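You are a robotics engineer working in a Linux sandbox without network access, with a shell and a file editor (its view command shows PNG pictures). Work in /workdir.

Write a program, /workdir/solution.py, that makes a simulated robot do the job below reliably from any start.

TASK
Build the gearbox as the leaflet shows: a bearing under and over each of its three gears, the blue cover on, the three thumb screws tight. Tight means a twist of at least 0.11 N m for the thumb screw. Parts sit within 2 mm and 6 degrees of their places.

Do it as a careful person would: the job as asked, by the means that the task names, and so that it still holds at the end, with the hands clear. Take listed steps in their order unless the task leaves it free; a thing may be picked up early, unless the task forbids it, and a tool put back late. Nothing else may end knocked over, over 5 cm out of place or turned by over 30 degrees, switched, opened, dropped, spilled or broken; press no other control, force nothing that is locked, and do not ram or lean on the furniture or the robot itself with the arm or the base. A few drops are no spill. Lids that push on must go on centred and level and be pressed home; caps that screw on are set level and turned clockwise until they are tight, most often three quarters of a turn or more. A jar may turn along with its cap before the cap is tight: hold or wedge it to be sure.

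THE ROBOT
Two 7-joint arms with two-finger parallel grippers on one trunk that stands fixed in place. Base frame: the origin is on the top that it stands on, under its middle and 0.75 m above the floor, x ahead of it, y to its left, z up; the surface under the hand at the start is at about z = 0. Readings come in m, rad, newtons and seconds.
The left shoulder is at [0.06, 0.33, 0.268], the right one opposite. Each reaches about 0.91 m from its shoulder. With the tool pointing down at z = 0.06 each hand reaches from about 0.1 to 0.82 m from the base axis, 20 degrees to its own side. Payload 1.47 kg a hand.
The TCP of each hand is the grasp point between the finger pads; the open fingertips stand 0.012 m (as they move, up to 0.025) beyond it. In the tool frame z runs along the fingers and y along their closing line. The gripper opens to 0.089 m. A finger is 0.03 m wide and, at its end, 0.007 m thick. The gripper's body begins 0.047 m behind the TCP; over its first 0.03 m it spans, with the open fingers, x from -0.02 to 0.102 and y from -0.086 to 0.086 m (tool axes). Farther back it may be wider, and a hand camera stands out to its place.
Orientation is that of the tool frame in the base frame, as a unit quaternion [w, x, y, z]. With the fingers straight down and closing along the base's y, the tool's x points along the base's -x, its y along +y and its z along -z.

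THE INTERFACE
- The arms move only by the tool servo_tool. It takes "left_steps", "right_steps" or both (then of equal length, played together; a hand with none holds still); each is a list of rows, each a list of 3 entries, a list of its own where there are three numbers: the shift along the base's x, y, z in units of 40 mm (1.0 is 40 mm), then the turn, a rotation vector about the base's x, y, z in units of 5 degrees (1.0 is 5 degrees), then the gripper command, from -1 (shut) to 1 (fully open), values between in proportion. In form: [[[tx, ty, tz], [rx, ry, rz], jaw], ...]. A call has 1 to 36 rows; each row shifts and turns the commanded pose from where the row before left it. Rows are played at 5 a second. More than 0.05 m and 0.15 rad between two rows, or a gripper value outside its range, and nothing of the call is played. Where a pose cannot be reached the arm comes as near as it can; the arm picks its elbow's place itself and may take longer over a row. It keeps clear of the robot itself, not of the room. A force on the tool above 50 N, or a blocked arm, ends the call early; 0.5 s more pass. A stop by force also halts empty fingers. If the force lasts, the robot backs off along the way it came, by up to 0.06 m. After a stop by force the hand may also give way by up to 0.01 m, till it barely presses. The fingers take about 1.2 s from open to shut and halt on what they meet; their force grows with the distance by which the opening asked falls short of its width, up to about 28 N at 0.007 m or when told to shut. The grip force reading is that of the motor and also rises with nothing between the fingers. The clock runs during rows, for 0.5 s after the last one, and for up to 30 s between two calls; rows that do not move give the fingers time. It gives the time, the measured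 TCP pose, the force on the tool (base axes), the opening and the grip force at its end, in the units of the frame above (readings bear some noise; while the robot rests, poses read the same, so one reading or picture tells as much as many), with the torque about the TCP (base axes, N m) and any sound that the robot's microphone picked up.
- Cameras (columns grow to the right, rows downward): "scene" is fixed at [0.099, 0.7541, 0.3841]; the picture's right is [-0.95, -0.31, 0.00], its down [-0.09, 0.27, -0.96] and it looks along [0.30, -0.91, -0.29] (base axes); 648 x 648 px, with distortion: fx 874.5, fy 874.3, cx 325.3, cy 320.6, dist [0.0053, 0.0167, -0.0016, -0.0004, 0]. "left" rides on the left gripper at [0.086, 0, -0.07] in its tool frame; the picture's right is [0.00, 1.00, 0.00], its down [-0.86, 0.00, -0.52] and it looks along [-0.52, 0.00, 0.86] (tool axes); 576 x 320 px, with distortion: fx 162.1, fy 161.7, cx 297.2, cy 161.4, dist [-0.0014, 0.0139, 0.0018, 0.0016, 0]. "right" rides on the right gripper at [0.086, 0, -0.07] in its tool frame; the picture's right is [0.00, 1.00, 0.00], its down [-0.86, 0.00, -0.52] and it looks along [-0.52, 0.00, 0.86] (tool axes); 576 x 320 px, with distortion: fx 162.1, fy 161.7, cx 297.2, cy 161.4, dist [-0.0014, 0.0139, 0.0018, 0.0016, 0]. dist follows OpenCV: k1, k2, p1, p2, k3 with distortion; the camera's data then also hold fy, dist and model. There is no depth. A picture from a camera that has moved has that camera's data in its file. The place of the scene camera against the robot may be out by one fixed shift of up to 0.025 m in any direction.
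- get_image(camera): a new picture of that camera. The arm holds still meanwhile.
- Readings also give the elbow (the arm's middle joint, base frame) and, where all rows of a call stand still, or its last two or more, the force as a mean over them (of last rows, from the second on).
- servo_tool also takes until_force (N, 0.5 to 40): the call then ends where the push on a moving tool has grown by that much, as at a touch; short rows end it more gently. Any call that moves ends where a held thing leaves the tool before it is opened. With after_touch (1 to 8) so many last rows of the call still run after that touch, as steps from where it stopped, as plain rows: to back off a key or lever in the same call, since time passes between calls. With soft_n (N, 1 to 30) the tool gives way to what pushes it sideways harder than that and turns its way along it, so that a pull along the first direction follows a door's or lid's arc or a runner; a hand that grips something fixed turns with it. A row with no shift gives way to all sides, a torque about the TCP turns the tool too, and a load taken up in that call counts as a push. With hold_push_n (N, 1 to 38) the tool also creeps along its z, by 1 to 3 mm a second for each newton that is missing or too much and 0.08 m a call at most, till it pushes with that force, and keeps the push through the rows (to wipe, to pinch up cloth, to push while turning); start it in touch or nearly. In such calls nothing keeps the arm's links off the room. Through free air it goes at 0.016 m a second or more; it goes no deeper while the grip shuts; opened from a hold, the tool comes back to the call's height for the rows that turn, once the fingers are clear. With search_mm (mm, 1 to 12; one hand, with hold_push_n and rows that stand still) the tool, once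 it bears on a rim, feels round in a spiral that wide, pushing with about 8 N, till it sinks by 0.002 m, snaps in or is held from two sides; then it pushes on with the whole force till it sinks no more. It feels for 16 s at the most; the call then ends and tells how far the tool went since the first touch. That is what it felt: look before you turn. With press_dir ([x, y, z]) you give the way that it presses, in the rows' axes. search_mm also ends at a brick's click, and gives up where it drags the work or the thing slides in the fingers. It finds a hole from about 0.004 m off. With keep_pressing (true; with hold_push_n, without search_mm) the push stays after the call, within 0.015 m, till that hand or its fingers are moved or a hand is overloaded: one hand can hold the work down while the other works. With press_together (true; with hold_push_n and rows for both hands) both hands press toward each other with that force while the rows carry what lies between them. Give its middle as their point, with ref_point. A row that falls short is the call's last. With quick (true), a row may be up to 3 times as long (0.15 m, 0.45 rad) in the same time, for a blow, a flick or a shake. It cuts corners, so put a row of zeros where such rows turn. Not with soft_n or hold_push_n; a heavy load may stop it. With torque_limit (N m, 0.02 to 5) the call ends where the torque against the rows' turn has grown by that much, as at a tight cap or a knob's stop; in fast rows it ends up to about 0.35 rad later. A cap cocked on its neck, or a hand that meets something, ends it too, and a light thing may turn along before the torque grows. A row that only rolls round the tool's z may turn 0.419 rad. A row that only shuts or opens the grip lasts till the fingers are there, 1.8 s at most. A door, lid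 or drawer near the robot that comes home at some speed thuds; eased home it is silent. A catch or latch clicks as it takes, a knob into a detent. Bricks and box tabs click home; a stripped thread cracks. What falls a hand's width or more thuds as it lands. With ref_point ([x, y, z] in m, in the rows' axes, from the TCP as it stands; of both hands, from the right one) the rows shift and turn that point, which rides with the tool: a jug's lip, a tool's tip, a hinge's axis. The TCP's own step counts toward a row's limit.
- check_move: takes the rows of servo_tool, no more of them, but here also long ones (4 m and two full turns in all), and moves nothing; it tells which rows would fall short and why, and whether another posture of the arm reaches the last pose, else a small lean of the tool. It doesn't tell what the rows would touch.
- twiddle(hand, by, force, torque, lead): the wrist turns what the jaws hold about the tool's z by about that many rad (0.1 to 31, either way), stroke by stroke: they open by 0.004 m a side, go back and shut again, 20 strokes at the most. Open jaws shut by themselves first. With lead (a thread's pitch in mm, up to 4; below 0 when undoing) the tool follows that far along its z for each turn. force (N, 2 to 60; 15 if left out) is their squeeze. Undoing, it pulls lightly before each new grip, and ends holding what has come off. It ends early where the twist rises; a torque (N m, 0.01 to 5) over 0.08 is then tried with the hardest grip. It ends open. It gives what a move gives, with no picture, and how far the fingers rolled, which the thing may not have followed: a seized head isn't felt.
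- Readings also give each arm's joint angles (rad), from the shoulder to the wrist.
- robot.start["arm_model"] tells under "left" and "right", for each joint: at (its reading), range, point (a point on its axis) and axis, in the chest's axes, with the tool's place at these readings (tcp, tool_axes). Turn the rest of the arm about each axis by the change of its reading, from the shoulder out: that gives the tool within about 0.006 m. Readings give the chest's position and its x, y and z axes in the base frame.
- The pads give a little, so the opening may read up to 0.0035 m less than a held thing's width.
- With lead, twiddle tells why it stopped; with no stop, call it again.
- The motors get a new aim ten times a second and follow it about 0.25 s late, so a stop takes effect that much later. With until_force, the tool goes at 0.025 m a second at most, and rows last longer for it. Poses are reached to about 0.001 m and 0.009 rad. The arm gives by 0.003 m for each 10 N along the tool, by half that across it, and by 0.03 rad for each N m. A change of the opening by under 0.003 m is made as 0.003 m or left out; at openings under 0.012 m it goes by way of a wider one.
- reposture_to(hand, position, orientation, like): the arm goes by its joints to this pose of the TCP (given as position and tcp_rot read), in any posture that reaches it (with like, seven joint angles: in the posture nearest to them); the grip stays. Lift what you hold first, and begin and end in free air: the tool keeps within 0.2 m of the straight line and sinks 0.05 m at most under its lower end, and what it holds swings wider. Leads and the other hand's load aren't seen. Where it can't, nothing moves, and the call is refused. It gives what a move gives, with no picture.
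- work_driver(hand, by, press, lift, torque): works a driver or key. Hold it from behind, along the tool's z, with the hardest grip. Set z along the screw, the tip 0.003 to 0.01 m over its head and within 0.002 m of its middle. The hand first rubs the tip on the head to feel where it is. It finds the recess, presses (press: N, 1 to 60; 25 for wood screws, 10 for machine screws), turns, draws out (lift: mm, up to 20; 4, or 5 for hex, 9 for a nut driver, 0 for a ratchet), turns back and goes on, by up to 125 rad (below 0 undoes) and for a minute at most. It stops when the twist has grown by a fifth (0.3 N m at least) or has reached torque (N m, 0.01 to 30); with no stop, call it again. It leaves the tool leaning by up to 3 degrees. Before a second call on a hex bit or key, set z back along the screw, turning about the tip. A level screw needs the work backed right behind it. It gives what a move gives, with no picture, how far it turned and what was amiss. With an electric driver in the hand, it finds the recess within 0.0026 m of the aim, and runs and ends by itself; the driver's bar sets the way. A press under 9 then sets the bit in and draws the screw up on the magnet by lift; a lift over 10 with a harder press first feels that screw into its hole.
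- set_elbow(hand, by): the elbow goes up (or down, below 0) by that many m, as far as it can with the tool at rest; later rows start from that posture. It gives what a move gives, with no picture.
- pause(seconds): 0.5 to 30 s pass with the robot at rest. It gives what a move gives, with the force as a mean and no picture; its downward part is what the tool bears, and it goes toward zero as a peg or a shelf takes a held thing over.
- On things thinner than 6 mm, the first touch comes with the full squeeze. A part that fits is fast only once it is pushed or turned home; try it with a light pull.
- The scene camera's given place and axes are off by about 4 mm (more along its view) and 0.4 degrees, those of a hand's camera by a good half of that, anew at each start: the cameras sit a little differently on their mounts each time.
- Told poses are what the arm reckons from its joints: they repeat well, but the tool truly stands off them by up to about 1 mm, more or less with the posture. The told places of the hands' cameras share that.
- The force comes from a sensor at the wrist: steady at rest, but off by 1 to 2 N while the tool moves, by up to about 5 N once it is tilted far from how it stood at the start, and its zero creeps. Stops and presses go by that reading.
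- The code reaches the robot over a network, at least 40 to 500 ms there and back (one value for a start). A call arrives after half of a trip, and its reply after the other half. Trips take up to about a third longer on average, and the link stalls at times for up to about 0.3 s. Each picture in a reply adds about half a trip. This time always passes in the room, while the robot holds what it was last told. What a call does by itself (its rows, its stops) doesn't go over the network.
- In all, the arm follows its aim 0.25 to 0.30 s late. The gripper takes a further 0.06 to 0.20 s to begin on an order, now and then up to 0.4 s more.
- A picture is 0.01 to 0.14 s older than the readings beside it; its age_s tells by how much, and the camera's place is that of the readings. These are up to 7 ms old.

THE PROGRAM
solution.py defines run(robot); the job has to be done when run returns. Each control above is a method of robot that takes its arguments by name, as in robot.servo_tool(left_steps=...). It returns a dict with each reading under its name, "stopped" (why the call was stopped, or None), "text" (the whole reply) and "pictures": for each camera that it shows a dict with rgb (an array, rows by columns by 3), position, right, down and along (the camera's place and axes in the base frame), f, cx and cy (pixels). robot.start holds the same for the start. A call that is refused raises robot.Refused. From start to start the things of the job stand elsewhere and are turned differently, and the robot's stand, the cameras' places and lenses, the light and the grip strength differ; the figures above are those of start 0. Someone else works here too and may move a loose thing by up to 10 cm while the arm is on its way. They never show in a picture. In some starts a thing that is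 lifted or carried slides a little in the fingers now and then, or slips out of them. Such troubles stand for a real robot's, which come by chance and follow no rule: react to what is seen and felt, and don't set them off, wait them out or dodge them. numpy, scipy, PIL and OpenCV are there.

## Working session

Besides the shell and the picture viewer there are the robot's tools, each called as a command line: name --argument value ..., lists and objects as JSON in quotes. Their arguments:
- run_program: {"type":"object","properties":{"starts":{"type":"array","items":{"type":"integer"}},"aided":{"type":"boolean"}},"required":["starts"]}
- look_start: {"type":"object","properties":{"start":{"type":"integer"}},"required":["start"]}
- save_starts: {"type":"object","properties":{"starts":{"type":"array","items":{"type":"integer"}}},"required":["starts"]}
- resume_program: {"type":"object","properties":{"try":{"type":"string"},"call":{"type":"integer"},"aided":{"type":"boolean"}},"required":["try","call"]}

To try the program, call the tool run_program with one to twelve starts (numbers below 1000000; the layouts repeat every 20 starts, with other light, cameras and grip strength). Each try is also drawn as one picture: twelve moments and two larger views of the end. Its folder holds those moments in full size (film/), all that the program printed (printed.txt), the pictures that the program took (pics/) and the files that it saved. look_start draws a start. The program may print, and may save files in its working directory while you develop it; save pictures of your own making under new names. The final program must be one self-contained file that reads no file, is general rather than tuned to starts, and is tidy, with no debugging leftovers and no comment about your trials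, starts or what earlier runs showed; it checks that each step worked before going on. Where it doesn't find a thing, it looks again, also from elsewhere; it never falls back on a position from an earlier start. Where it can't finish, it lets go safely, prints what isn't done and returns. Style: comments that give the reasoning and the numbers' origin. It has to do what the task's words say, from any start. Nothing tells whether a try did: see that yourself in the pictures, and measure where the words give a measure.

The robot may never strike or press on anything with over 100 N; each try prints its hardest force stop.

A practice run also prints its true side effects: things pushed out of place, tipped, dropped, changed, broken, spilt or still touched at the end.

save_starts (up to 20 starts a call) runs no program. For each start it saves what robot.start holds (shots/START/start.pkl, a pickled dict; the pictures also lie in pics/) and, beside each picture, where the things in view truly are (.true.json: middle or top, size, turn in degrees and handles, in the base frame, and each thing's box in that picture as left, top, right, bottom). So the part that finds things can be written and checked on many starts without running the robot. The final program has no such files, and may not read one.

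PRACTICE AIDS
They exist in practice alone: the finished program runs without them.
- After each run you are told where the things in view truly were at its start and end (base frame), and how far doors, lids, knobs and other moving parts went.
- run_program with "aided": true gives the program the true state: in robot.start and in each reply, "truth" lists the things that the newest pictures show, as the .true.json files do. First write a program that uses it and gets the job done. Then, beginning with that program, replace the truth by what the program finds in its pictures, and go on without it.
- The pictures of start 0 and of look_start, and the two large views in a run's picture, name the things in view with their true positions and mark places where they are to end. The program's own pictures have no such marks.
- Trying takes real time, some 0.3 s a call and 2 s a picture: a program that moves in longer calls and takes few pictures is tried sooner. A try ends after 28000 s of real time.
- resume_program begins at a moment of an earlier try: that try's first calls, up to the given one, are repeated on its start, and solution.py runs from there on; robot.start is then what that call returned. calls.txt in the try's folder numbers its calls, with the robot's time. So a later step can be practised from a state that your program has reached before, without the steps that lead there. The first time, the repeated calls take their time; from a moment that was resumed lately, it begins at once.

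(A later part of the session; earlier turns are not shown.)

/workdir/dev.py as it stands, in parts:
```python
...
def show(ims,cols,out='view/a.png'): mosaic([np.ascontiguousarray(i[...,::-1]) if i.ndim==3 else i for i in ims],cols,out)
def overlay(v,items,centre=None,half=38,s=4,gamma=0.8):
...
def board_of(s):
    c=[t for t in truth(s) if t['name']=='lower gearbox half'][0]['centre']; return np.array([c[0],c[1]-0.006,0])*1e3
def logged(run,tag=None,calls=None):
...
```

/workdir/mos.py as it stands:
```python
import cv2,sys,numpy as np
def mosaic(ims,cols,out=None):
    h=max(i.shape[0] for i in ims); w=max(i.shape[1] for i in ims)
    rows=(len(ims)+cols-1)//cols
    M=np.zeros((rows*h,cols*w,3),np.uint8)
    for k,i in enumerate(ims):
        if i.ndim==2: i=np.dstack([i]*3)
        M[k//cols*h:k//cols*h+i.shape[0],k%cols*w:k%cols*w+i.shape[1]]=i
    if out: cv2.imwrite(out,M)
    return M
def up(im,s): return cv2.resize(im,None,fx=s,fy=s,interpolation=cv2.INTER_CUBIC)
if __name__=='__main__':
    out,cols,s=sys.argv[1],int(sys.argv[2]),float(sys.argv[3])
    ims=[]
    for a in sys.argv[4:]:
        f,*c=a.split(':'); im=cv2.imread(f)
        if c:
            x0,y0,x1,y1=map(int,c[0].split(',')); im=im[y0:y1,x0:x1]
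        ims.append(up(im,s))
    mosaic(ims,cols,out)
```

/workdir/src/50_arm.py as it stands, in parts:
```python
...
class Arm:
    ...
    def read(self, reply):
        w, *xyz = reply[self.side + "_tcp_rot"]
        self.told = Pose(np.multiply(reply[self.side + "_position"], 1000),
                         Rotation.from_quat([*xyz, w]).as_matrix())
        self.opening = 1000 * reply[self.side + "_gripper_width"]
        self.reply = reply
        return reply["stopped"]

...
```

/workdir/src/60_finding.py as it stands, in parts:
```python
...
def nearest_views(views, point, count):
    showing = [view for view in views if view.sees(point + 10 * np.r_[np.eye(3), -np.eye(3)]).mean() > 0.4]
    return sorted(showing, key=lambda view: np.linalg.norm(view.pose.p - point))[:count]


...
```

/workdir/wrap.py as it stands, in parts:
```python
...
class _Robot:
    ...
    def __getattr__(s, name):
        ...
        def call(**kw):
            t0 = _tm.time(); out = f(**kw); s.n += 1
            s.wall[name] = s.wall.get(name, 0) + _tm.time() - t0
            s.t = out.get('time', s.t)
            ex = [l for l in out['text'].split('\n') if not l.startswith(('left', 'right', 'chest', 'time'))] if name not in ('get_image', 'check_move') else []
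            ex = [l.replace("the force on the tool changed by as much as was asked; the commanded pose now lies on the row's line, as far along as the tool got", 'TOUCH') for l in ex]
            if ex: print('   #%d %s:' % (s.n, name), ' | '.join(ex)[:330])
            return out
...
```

run_program --starts '[1,2]'

```text
start 1: the program ran to its end; ended at 291 s after 158 calls; force stops 0; side effects: none; picture: runs/011_start1/film.png
truly, at the start (base frame, m): large bearing middle [0.265, 0.205, 0.028], turned -90.0 degrees; large bearing middle [0.265, 0.265, 0.028], turned -90.0 degrees; small bearing middle [0.265, -0.05, 0.028], turned -90.0 degrees; small bearing middle [0.265, -0.1, 0.028], turned -90.0 degrees; small bearing middle [0.325, -0.05, 0.028], turned -90.0 degrees; small bearing middle [0.325, -0.1, 0.028], turned -90.0 degrees; differential gear middle [0.268, 0.328, 0.033], turned -26.0 degrees; idler shaft middle [0.217, 0.066, 0.028], turned -162.0 degrees; idler gear middle [0.218, 0.19, 0.021], turned -121.0 degrees; top shaft middle [0.351, 0.358, 0.022], turned -177.0 degrees; gearbox cover middle [0.422, -0.089, 0.032], turned -90.0 degrees; thumb screw middle [0.132, 0.257, 0.008], turned 55.0 degrees; thumb screw middle [0.452, 0.273, 0.024], turned 69.0 degrees; thumb screw middle [0.457, 0.195, 0.024], turned -135.0 degrees; lower gearbox half middle [0.35, 0.081, 0.023], turned -90.0 degrees; gearbox parts board middle [0.35, 0.075, 0.015], turned -90.0 degrees
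truly, at the end (base frame, m): large bearing middle [0.265, 0.205, 0.028], turned -90.0 degrees; large bearing middle [0.265, 0.265, 0.028], turned -90.0 degrees; small bearing middle [0.351, 0.064, 0.023], turned -90.0 degrees; small bearing middle [0.265, -0.1, 0.028], turned -90.0 degrees; small bearing middle [0.351, 0.041, 0.023], turned -90.0 degrees; small bearing middle [0.325, -0.1, 0.028], turned -90.0 degrees; differential gear middle [0.268, 0.328, 0.033], turned -26.0 degrees; idler shaft middle [0.217, 0.066, 0.028], turned -162.0 degrees; idler gear middle [0.218, 0.19, 0.021], turned -121.0 degrees; top shaft middle [0.351, 0.358, 0.022], turned -177.0 degrees; gearbox cover middle [0.422, -0.089, 0.032], turned -90.0 degrees; thumb screw middle [0.132, 0.257, 0.008], turned 55.0 degrees; thumb screw middle [0.453, 0.273, 0.024], turned -5.0 degrees; thumb screw middle [0.457, 0.195, 0.024], turned 153.0 degrees; lower gearbox half middle [0.35, 0.082, 0.023], turned -90.0 degrees; gearbox parts board middle [0.35, 0.075, 0.015], turned -90.0 degrees
 feel [0.7  0.05 1.42] [-0.9, -1.0, 3.9] 18.9
#101 t195   feel [0.7  0.05 1.42] [-0.9, -1.0, 3.9] 18.9
   #102 servo_tool: stopped in row 3 (right hand): TOUCH
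#102 t196   feel [0.7  0.05 1.52] [-0.2, -0.5, 0.9] 18.9
   #103 servo_tool: the right tool went since the first touch: [-0.0015, 0.0013, 0.0001]
#103 t213   feel [-0.7   1.45  1.62] [-5.7, -5.0, 10.6] 18.9
#103 t213   feel [-0.7   1.45  1.62] [-5.7, -5.0, 10.6] 18.9
   #104 servo_tool: stopped in row 2 (right hand): TOUCH
#104 t214   feel [0.3  1.85 1.82] [0.2, -0.2, 1.7] 18.9
#110 t222 seated [ 0.99  0.3  -0.09 -0.99  0.17  0.04] 0.77 0.8
#110 t222 === checkpoint 1 call 110
#116 t234 found the idler's lower bearing [ -84.8  -124.88   27.5 ] [0. 0. 1.] 0.78
#117 t234 plan right (array([0., 0., 0.]), np.float64(-90.00000000000001)) -90.02 29.0
#119 t236 take small bearing [-0.32  0.27  0.  ] 0.67 0.78
#126 t245 gripped 18.9 [-0.21 -0.3   0.07] [0.2, -0.2, 0.3]
#129 t250 load small bearing [ 0.17 -0.08  0.12 -0.01  0.68  0.  ] 0.47 0.5
#129 t250 housing [0.34 0.39 0.  ] 0.27 0.83
#130 t252   feel [-0.01  0.21  6.6 ] [0.1, -0.3, 0.4] 18.9
#130 t252   feel [-0.01  0.21  6.6 ] [0.1, -0.3, 0.4] 18.9
#130 t252   feel [-0.01  0.21  6.6 ] [0.1, -0.3, 0.4] 18.9
   #131 servo_tool: stopped in row 9 (right hand): TOUCH
#131 t254   feel [0.29 0.31 0.8 ] [0.2, -0.1, 0.8] 18.9
#131 t254   feel [0.29 0.31 0.8 ] [0.2, -0.1, 0.8] 18.9
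#137 t262 seated [ 0.45  0.09 -0.26 -0.21 -1.42  0.02] 0.77 0.78
#137 t262 === checkpoint 2 call 137
#143 t272 found the differential's lower bearing [-84.96 130.53  27.5 ] [0. 0. 1.] 0.75
#144 t272 plan right (array([0., 0., 0.]), np.float64(-75.00000000000003)) -89.73 34.0
#146 t276 take large bearing [-0.12 -0.23  0.  ] 0.69 0.75
#155 t288 gripped 23.1 [ 0.44 -0.38  0.3 ] [0.4, -0.3, 0.4]
   #157 servo_tool: stopped in row 5 (right hand): the held thing left the tool; the commanded pose is now the measured one
Traceback (most recent call last):
  File "solution.py", line 1357, in run
    try: main(ROBOT)
         ~~~~^^^^^^^
  File "solution.py", line 1383, in main
    checkpoint(b,k); fit_part(b,step)
                     ~~~~~~~~^^^^^^^^
  File "solution.py", line 1310, in fit_part
    check_load(arm, grip, view)
    ~~~~~~~~~~^^^^^^^^^^^^^^^^^
  File "solution.py", line 1230, in check_load
    raise Setback("the %s slipped out" % shape.name)
<run_path>.Setback: the large bearing slipped out
calls 158 sim 291.0 wall 376 cpu 95 {'servo_tool': 248, 'get_image': 32, 'check_move': 1}

start 2: the program ran to its end; ended at 403 s after 226 calls; force stops 0; side effects: none; picture: runs/011_start2/film.png
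truly, at the start (base frame, m): large bearing middle [0.265, 0.055, 0.028], turned -90.0 degrees; large bearing middle [0.265, 0.115, 0.028], turned -90.0 degrees; small bearing middle [0.265, -0.2, 0.028], turned -90.0 degrees; small bearing middle [0.265, -0.25, 0.028], turned -90.0 degrees; small bearing middle [0.325, -0.2, 0.028], turned -90.0 degrees; small bearing middle [0.325, -0.25, 0.028], turned -90.0 degrees; differential gear middle [0.368, 0.216, 0.017], turned -138.0 degrees; idler shaft middle [0.421, -0.142, 0.028], turned 6.0 degrees; idler gear middle [0.309, 0.085, 0.021], turned 113.0 degrees; top shaft middle [0.266, 0.183, 0.038], turned -118.0 degrees; gearbox cover middle [0.42, -0.29, 0.032], turned 57.0 degrees; thumb screw middle [0.276, -0.106, 0.024], turned -151.0 degrees; thumb screw middle [0.283, -0.164, 0.024], turned 154.0 degrees; thumb screw middle [0.221, -0.135, 0.024], turned 125.0 degrees; lower gearbox half middle [0.35, -0.069, 0.023], turned -90.0 degrees; gearbox leaflet middle [0.631, -0.035, 0.133], turned -90.0 degrees
truly, at the end (base frame, m): large bearing middle [0.349, -0.047, 0.023], turned -90.0 degrees; large bearing middle [0.265, 0.115, 0.028], turned -90.0 degrees; small bearing middle [0.35, -0.086, 0.023], turned -76.0 degrees; small bearing middle [0.265, -0.25, 0.028], turned -90.0 degrees; small bearing middle [0.35, -0.111, 0.023], turned -74.0 degrees; small bearing middle [0.325, -0.25, 0.028], turned -90.0 degrees; differential gear middle [0.296, 0.201, 0.016], turned -33.0 degrees; idler gear middle [0.309, 0.085, 0.021], turned 113.0 degrees; top shaft middle [0.266, 0.183, 0.038], turned -118.0 degrees; gearbox cover middle [0.42, -0.29, 0.032], turned 57.0 degrees; thumb screw middle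 [0.275, -0.105, 0.024], turned 135.0 degrees; thumb screw middle [0.283, -0.163, 0.024], turned 81.0 degrees; thumb screw middle [0.222, -0.135, 0.024], turned 53.0 degrees; lower gearbox half middle [0.35, -0.069, 0.023], turned -90.0 degrees; gearbox parts board middle [0.35, -0.075, 0.015], turned -90.0 degrees; gearbox leaflet middle [0.631, -0.035, 0.133], turned -90.0 degrees
tilt: [-0.035, 1.066]
#199 t360 load idler shaft [ 0.29 -0.    0.2  -0.   -0.19  0.  ] 0.11 0.11
#199 t360 housing [-0.26 -0.51  0.  ] 0.47 0.73
   #200 servo_tool: head pan, tilt: [-0.035, 1.066]
   #201 servo_tool: head pan, tilt: [-0.035, 1.066]
   #202 servo_tool: head pan, tilt: [-0.035, 1.066]
   #203 servo_tool: head pan, tilt: [-0.035, 1.066]
   #204 servo_tool: head pan, tilt: [-0.035, 1.066]
#204 t367   feel [0.38 0.71 9.55] [-0.6, -0.2, -0.4] 9.5
#204 t367   feel [0.38 0.71 9.55] [-0.6, -0.2, -0.4] 9.5
#204 t367   feel [0.38 0.71 9.55] [-0.6, -0.2, -0.4] 9.5
   #205 servo_tool: head pan, tilt: [-0.035, 1.066]
#205 t370   feel [ 0.38  0.31 -0.45] [-0.7, 0.3, 0.8] 9.5
#205 t370   feel [ 0.38  0.31 -0.45] [-0.7, 0.3, 0.8] 9.5
   #206 servo_tool: head pan, tilt: [-0.035, 1.066]
   #207 servo_tool: head pan, tilt: [-0.035, 1.066]
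   #208 servo_tool: head pan, tilt: [-0.035, 1.066]
   #210 servo_tool: head pan, tilt: [-0.035, 1.066]
#211 t378 seated [-0.89 -1.36 -0.99 -3.42  3.6  -0.08] 0.43 0.43
#211 t378 === checkpoint 4 call 211
   #212 servo_tool: head pan, tilt: [-0.035, 1.066]
   #214 servo_tool: head pan, tilt: [-0.035, 1.066]
   #216 servo_tool: head pan, tilt: [-0.035, 1.066]
#217 t390 found the differential gear [ 18.23 290.78  16.35] [ 0. -0.  1.] 0.91
#218 t390 plan left (array([0., 0., 0.]), np.float64(120.00000000000001)) 90.47 24.6
   #219 servo_tool: head pan, tilt: [-0.035, 1.066]
#220 t394 take differential gear [ 0.14 -0.18  0.  ] 0.9 0.91
   #221 servo_tool: head pan, tilt: [-0.035, 1.066]
   #222 servo_tool: head pan, tilt: [-0.035, 1.066]
   #223 servo_tool: head pan, tilt: [-0.035, 1.066]
#223 t400 gripped 14.3 [ 0.24 -0.04  0.07] [0.2, -0.5, 0.5]
   #224 servo_tool: head pan, tilt: [-0.035, 1.066]
   #225 servo_tool: head pan, tilt: [-0.035, 1.066] | stopped in row 5 (left hand): the held thing left the tool; the commanded pose is now the measured one
Traceback (most recent call last):
  File "solution.py", line 1357, in run
    try: main(ROBOT)
         ~~~~^^^^^^^
  File "solution.py", line 1383, in main
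    checkpoint(b,k); fit_part(b,step)
                     ~~~~~~~~^^^^^^^^
  File "solution.py", line 1310, in fit_part
    check_load(arm, grip, view)
    ~~~~~~~~~~^^^^^^^^^^^^^^^^^
  File "solution.py", line 1230, in check_load
    raise Setback("the %s slipped out" % shape.name)
<run_path>.Setback: the differential gear slipped out
calls 226 sim 403.1 wall 452 cpu 99 {'servo_tool': 313, 'get_image': 39, 'check_move': 1}
```

```bash
cd /workdir && sed -i "s/('left', 'right', 'chest', 'time'))/('left', 'right', 'chest', 'time', 'head pan'))/" wrap.py; grep -v "head pan, tilt: \[[-0-9., ]*\]$" runs/011_start1/printed.txt | sed -n 15,50p | cut -c1-200; echo ------; grep -v "servo_tool: head pan, tilt: \[[-0-9., ]*\]$" runs/011_start2/printed.txt | uniq | cut -c1-200 | head -90; sed -n 140,160p runs/011_start1/calls.txt | cut -c1-200
```

```text
#77 t118 thumb screw [454.04 273.69  24.  ] [-0.11 -0.99 -0.  ] 0.48
#77 t118 thumb screw [457.11 194.23  23.93] [ 0.42  0.91 -0.  ] 0.44
#77 t118 === checkpoint 0 call 77
#83 t160 found the top shaft's lower bearing [ -24.89 -125.32   27.5 ] [0. 0. 1.] 0.77
#86 t169 plan right (array([0., 0., 0.]), np.float64(-90.00000000000001)) -90.0 29.0
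#88 t177 take small bearing [-0.14  0.76  0.  ] 0.71 0.77
#95 t186 gripped 18.9 [ 0.14 -0.24 -0.8 ] [0.3, 0.0, 0.3]
#98 t190 load small bearing [ 0.37 -0.02  0.37 -0.01  0.9  -0.  ] 0.63 0.6
#98 t190 housing [0.12 0.03 0.  ] -0.02 0.78
#99 t192   feel [0.1  0.05 6.12] [0.1, -0.1, 0.2] 18.9
#99 t192   feel [0.1  0.05 6.12] [0.1, -0.1, 0.2] 18.9
#99 t192   feel [0.1  0.05 6.12] [0.1, -0.1, 0.2] 18.9
   #100 servo_tool: stopped in row 5 (right hand): TOUCH
#100 t194   feel [ 0.5  -0.05  2.92] [-0.2, 0.0, 0.3] 18.9
#101 t195   feel [0.7  0.05 1.42] [-0.9, -1.0, 3.9] 18.9
#101 t195   feel [0.7  0.05 1.42] [-0.9, -1.0, 3.9] 18.9
   #102 servo_tool: stopped in row 3 (right hand): TOUCH
#102 t196   feel [0.7  0.05 1.52] [-0.2, -0.5, 0.9] 18.9
   #103 servo_tool: the right tool went since the first touch: [-0.0015, 0.0013, 0.0001]
#103 t213   feel [-0.7   1.45  1.62] [-5.7, -5.0, 10.6] 18.9
#103 t213   feel [-0.7   1.45  1.62] [-5.7, -5.0, 10.6] 18.9
   #104 servo_tool: stopped in row 2 (right hand): TOUCH
#104 t214   feel [0.3  1.85 1.82] [0.2, -0.2, 1.7] 18.9
#110 t222 seated [ 0.99  0.3  -0.09 -0.99  0.17  0.04] 0.77 0.8
#110 t222 === checkpoint 1 call 110
#116 t234 found the idler's lower bearing [ -84.8  -124.88   27.5 ] [0. 0. 1.] 0.78
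#117 t234 plan right (array([0., 0., 0.]), np.float64(-90.00000000000001)) -90.02 29.0
#119 t236 take small bearing [-0.32  0.27  0.  ] 0.67 0.78
#126 t245 gripped 18.9 [-0.21 -0.3   0.07] [0.2, -0.2, 0.3]
#129 t250 load small bearing [ 0.17 -0.08  0.12 -0.01  0.68  0.  ] 0.47 0.5
#129 t250 housing [0.34 0.39 0.  ] 0.27 0.83
#130 t252   feel [-0.01  0.21  6.6 ] [0.1, -0.3, 0.4] 18.9
#130 t252   feel [-0.01  0.21  6.6 ] [0.1, -0.3, 0.4] 18.9
#130 t252   feel [-0.01  0.21  6.6 ] [0.1, -0.3, 0.4] 18.9
   #131 servo_tool: stopped in row 9 (right hand): TOUCH
#131 t254   feel [0.29 0.31 0.8 ] [0.2, -0.1, 0.8] 18.9
------
   #16 servo_tool: head pan, tilt: [-0.035, 1.066] | stopped in row 9 (right hand): TOUCH
   #55 servo_tool: head pan, tilt: [-0.035, 1.066] | stopped in row 7 (left hand): TOUCH
#78 t132 small bearing [ 324.87 -199.7    27.5 ] [0. 0. 1.] 0.72
#78 t132 small bearing [ 265.04 -199.87   27.5 ] [0. 0. 1.] 0.68
#78 t132 small bearing [ 325.05 -249.86   27.5 ] [0. 0. 1.] 0.71
#78 t132 small bearing [ 265.07 -250.04   27.5 ] [0. 0. 1.] 0.7
#78 t132 large bearing [265.05  55.13  27.5 ] [0. 0. 1.] 0.74
#78 t132 large bearing [265.17 115.03  27.5 ] [0. 0. 1.] 0.74
#78 t132 cover [ 419.79 -289.83   33.5 ] [-0.  0.  1.] 0.77
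#78 t132 differential gear [367.87 216.07  16.35] [-0. -0.  1.] 0.9
#78 t132 idler gear [309.1   85.01  21.  ] [ 0.  0. -1.] 0.82
#78 t132 top shaft [266.21 183.19  37.8 ] [-0.  0.  1.] 0.63
#78 t132 idler shaft [ 420.96 -141.91   27.85] [ 0. -0. -1.] 0.63
#78 t132 thumb screw [ 274.13 -105.02   23.93] [0.71 0.7  0.  ] 0.45
#78 t132 thumb screw [ 221.18 -134.63   23.99] [ 0.79 -0.61  0.  ] 0.43
#78 t132 thumb screw [ 282.58 -162.25   23.93] [ 0.99 -0.17  0.  ] 0.42
#78 t132 === checkpoint 0 call 78
#84 t174 found the top shaft's lower bearing [ -24.91 -125.12   27.5 ] [0. 0. 1.] 0.74
#87 t183 plan right (array([0., 0., 0.]), np.float64(-105.00000000000001)) -90.0 29.0
#89 t190 take small bearing [-0.27  0.39  0.  ] 0.69 0.74
#101 t205 gripped 18.4 [-0.1   0.26 -0.61] [0.4, 0.3, 0.0]
#104 t210 load small bearing [ 0.06  0.04  0.07 -0.   -0.21  0.01] 0.65 0.65
#104 t210 housing [ 0.06 -0.07  0.  ] -0.04 0.79
#109 t216   feel [-0.47 -0.05  6.85] [0.7, 0.0, 0.0] 18.4
   #110 servo_tool: head pan, tilt: [-0.035, 1.066] | stopped in row 8 (right hand): TOUCH
#110 t218   feel [-0.07  0.05  2.45] [0.4, 0.2, 0.4] 18.4
#111 t219   feel [0.23 0.25 1.15] [-0.6, -1.3, 5.8] 18.4
   #112 servo_tool: head pan, tilt: [-0.035, 1.066] | stopped in row 3 (right hand): TOUCH
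#112 t220   feel [0.24 0.45 1.25] [0.3, 0.1, 1.0] 18.4
   #113 servo_tool: the right tool went since the first touch: [-0.0006, -0.0024, 0.0002] | head pan, tilt: [-0.035, 1.066] | stopped in row 2 (right hand): it sank and bears again, or is held from tw
#113 t227   feel [-0.07 -1.95  1.35] [-0.2, 0.8, 2.0] 18.4
   #114 servo_tool: head pan, tilt: [-0.035, 1.066] | stopped in row 3 (right hand): TOUCH
#114 t228   feel [ 0.13 -1.85  1.35] [0.0, 0.6, 0.6] 18.4
#120 t236 seated [ 0.4  -0.9  -0.18  0.96 -0.89 -0.1 ] 0.67 0.74
#120 t236 === checkpoint 1 call 120
#128 t257 found the idler's lower bearing [ -84.95 -125.57   27.5 ] [0. 0. 1.] 0.78
#129 t257 plan left (array([0., 0., 0.]), np.float64(75.0)) 89.96 29.0
#131 t260 take small bearing [-0.03 -0.    0.  ] 0.69 0.78
#138 t269 gripped 18.4 [-0.13  0.36  0.31] [-0.4, 0.0, -0.5]
#141 t274 load small bearing [-0.31  0.17 -0.07  0.03 -0.34 -0.  ] 0.49 0.48
#141 t274 housing [-0.11 -0.83  0.  ] 0.39 0.71
#146 t280   feel [-0.05 -0.1   6.28] [-0.5, -0.1, -0.3] 18.4
   #147 servo_tool: head pan, tilt: [-0.035, 1.066] | stopped in row 8 (left hand): TOUCH
#147 t283   feel [-0.05 -0.8   0.28] [-0.5, -0.1, 0.4] 18.4
#153 t291 seated [-0.12  0.41 -0.85  0.05  0.89  0.08] 0.76 0.76
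#153 t291 === checkpoint 2 call 153
#159 t301 found the differential's lower bearing [-84.91 129.71  27.5 ] [0. 0. 1.] 0.76
#160 t301 plan left (array([0., 0., 0.]), np.float64(89.99999999999999)) 90.39 34.0
#162 t305 take large bearing [-0.02 -0.03  0.  ] 0.7 0.76
#169 t314 gripped 24.1 [-0.07 -0.05 -0.21] [-0.3, 0.1, 0.0]
#172 t319 load large bearing [-0.18  0.03  0.06 -0.01 -0.5   0.  ] 0.52 0.53
#172 t319 housing [-0.28 -0.57  0.  ] 0.31 0.77
#173 t321   feel [-0.07  0.    6.69] [-0.3, 0.0, -0.1] 24.1
   #174 servo_tool: head pan, tilt: [-0.035, 1.066] | stopped in row 9 (left hand): TOUCH
#174 t323   feel [-0.07 -0.3   0.79] [-0.2, 0.0, 0.6] 24.1
#180 t332 seated [-0.66  0.32 -0.73 -0.01  2.13 -0.08] 0.72 0.72
#180 t332 === checkpoint 3 call 180
#186 t342 found the idler shaft [ 71.23 -67.05  27.85] [0. 0. 1.] 0.53
#187 t342 plan left (array([0., 0., 0.]), np.float64(89.99999999999999)) 90.31 19.6
#189 t346 take idler shaft [-0.05 -0.61  0.  ] 0.47 0.53
#196 t356 gripped 9.5 [-0.15  0.23  0.37] [-0.2, -0.3, -0.4]
#199 t360 load idler shaft [ 0.29 -0.    0.2  -0.   -0.19  0.  ] 0.11 0.11
#199 t360 housing [-0.26 -0.51  0.  ] 0.47 0.73
#204 t367   feel [0.38 0.71 9.55] [-0.6, -0.2, -0.4] 9.5
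#205 t370   feel [ 0.38  0.31 -0.45] [-0.7, 0.3, 0.8] 9.5
#211 t378 seated [-0.89 -1.36 -0.99 -3.42  3.6  -0.08] 0.43 0.43
#211 t378 === checkpoint 4 call 211
#217 t390 found the differential gear [ 18.23 290.78  16.35] [ 0. -0.  1.] 0.91
#218 t390 plan left (array([0., 0., 0.]), np.float64(120.00000000000001)) 90.47 24.6
#220 t394 take differential gear [ 0.14 -0.18  0.  ] 0.9 0.91
#223 t400 gripped 14.3 [ 0.24 -0.04  0.07] [0.2, -0.5, 0.5]
   #225 servo_tool: head pan, tilt: [-0.035, 1.066] | stopped in row 5 (left hand): the held thing left the tool; the commanded pose is now the measured one
Traceback (most recent call last):
  File "solution.py", line 1357, in run
    try: main(ROBOT)
         ~~~~^^^^^^^
  File "solution.py", line 1383, in main
    checkpoint(b,k); fit_part(b,step)
                     ~~~~~~~~^^^^^^^^
  File "solution.py", line 1310, in fit_part
    check_load(arm, grip, view)
    ~~~~~~~~~~^^^^^^^^^^^^^^^^^
  File "solution.py", line 1230, in check_load
    raise Setback("the %s slipped out" % shape.name)
<run_path>.Setback: the differential gear slipped out
calls 226 sim 403.1 wall 452 cpu 99 {'servo_tool': 313, 'get_image': 39, 'check_move': 1}
140 269.0 s servo_tool
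141 269.2 s get_image
142 272.5 s servo_tool
143 272.6 s get_image
144 273.1 s check_move
145 276.4 s servo_tool
146 276.6 s get_image
147 277.9 s servo_tool
148 278.9 s servo_tool
149 280.4 s servo_tool
150 281.4 s servo_tool
151 282.5 s servo_tool
152 283.6 s servo_tool
153 284.7 s servo_tool
154 285.8 s servo_tool
155 287.7 s servo_tool
156 289.4 s servo_tool
157 291.0 s servo_tool
158 291.2 s get_image
```

View /workdir/runs/011_start2/film.png

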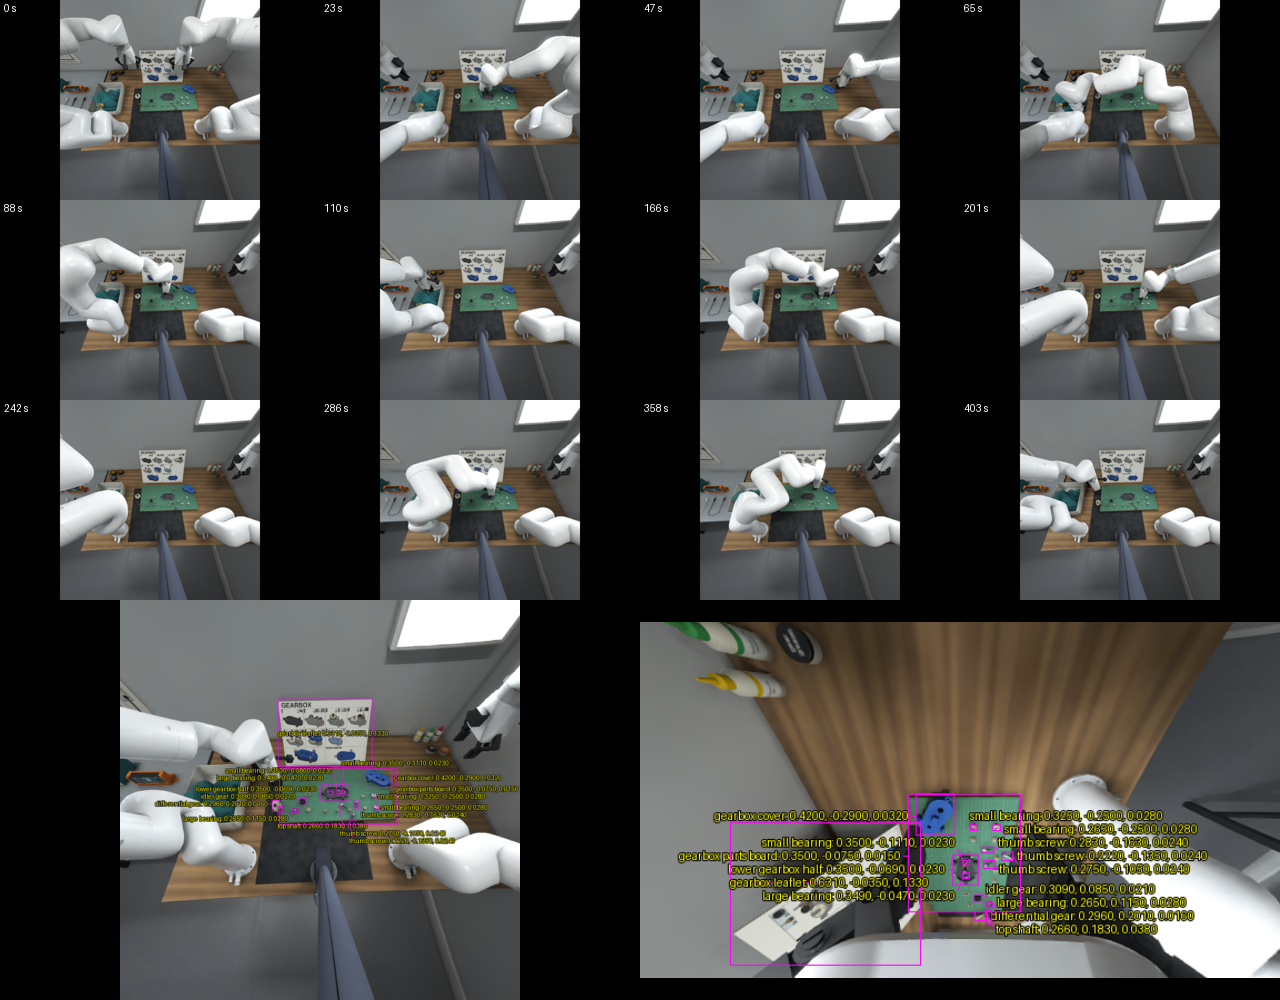

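```bash
cd /workdir && cat > /tmp/a.py <<'E'
exec(open('/workdir/dev.py').read())
ims=[]
for run,s,pts in (('010_start0',0,[(446,173,28),(461,137,24),(302,134,24)]),('011_start2',2,[(421,-142,28),(276,-106,24),(266,183,38)])):
    V=logged(run); S=[v for v in V if v.opening<16 and v.call<80][1:]
    B=board_of(s)
    for p in pts:
        p=np.array(p)-B
        N=nearest_views(S,p,5)
        ims+= [overlay(v,[],p,half=28,s=4) for v in N]+[np.zeros((228,228,3),np.uint8)]*(5-len(N))
    del V,S
show(ims,5)
E
python3 /tmp/a.py
```

```text
(no output)
```

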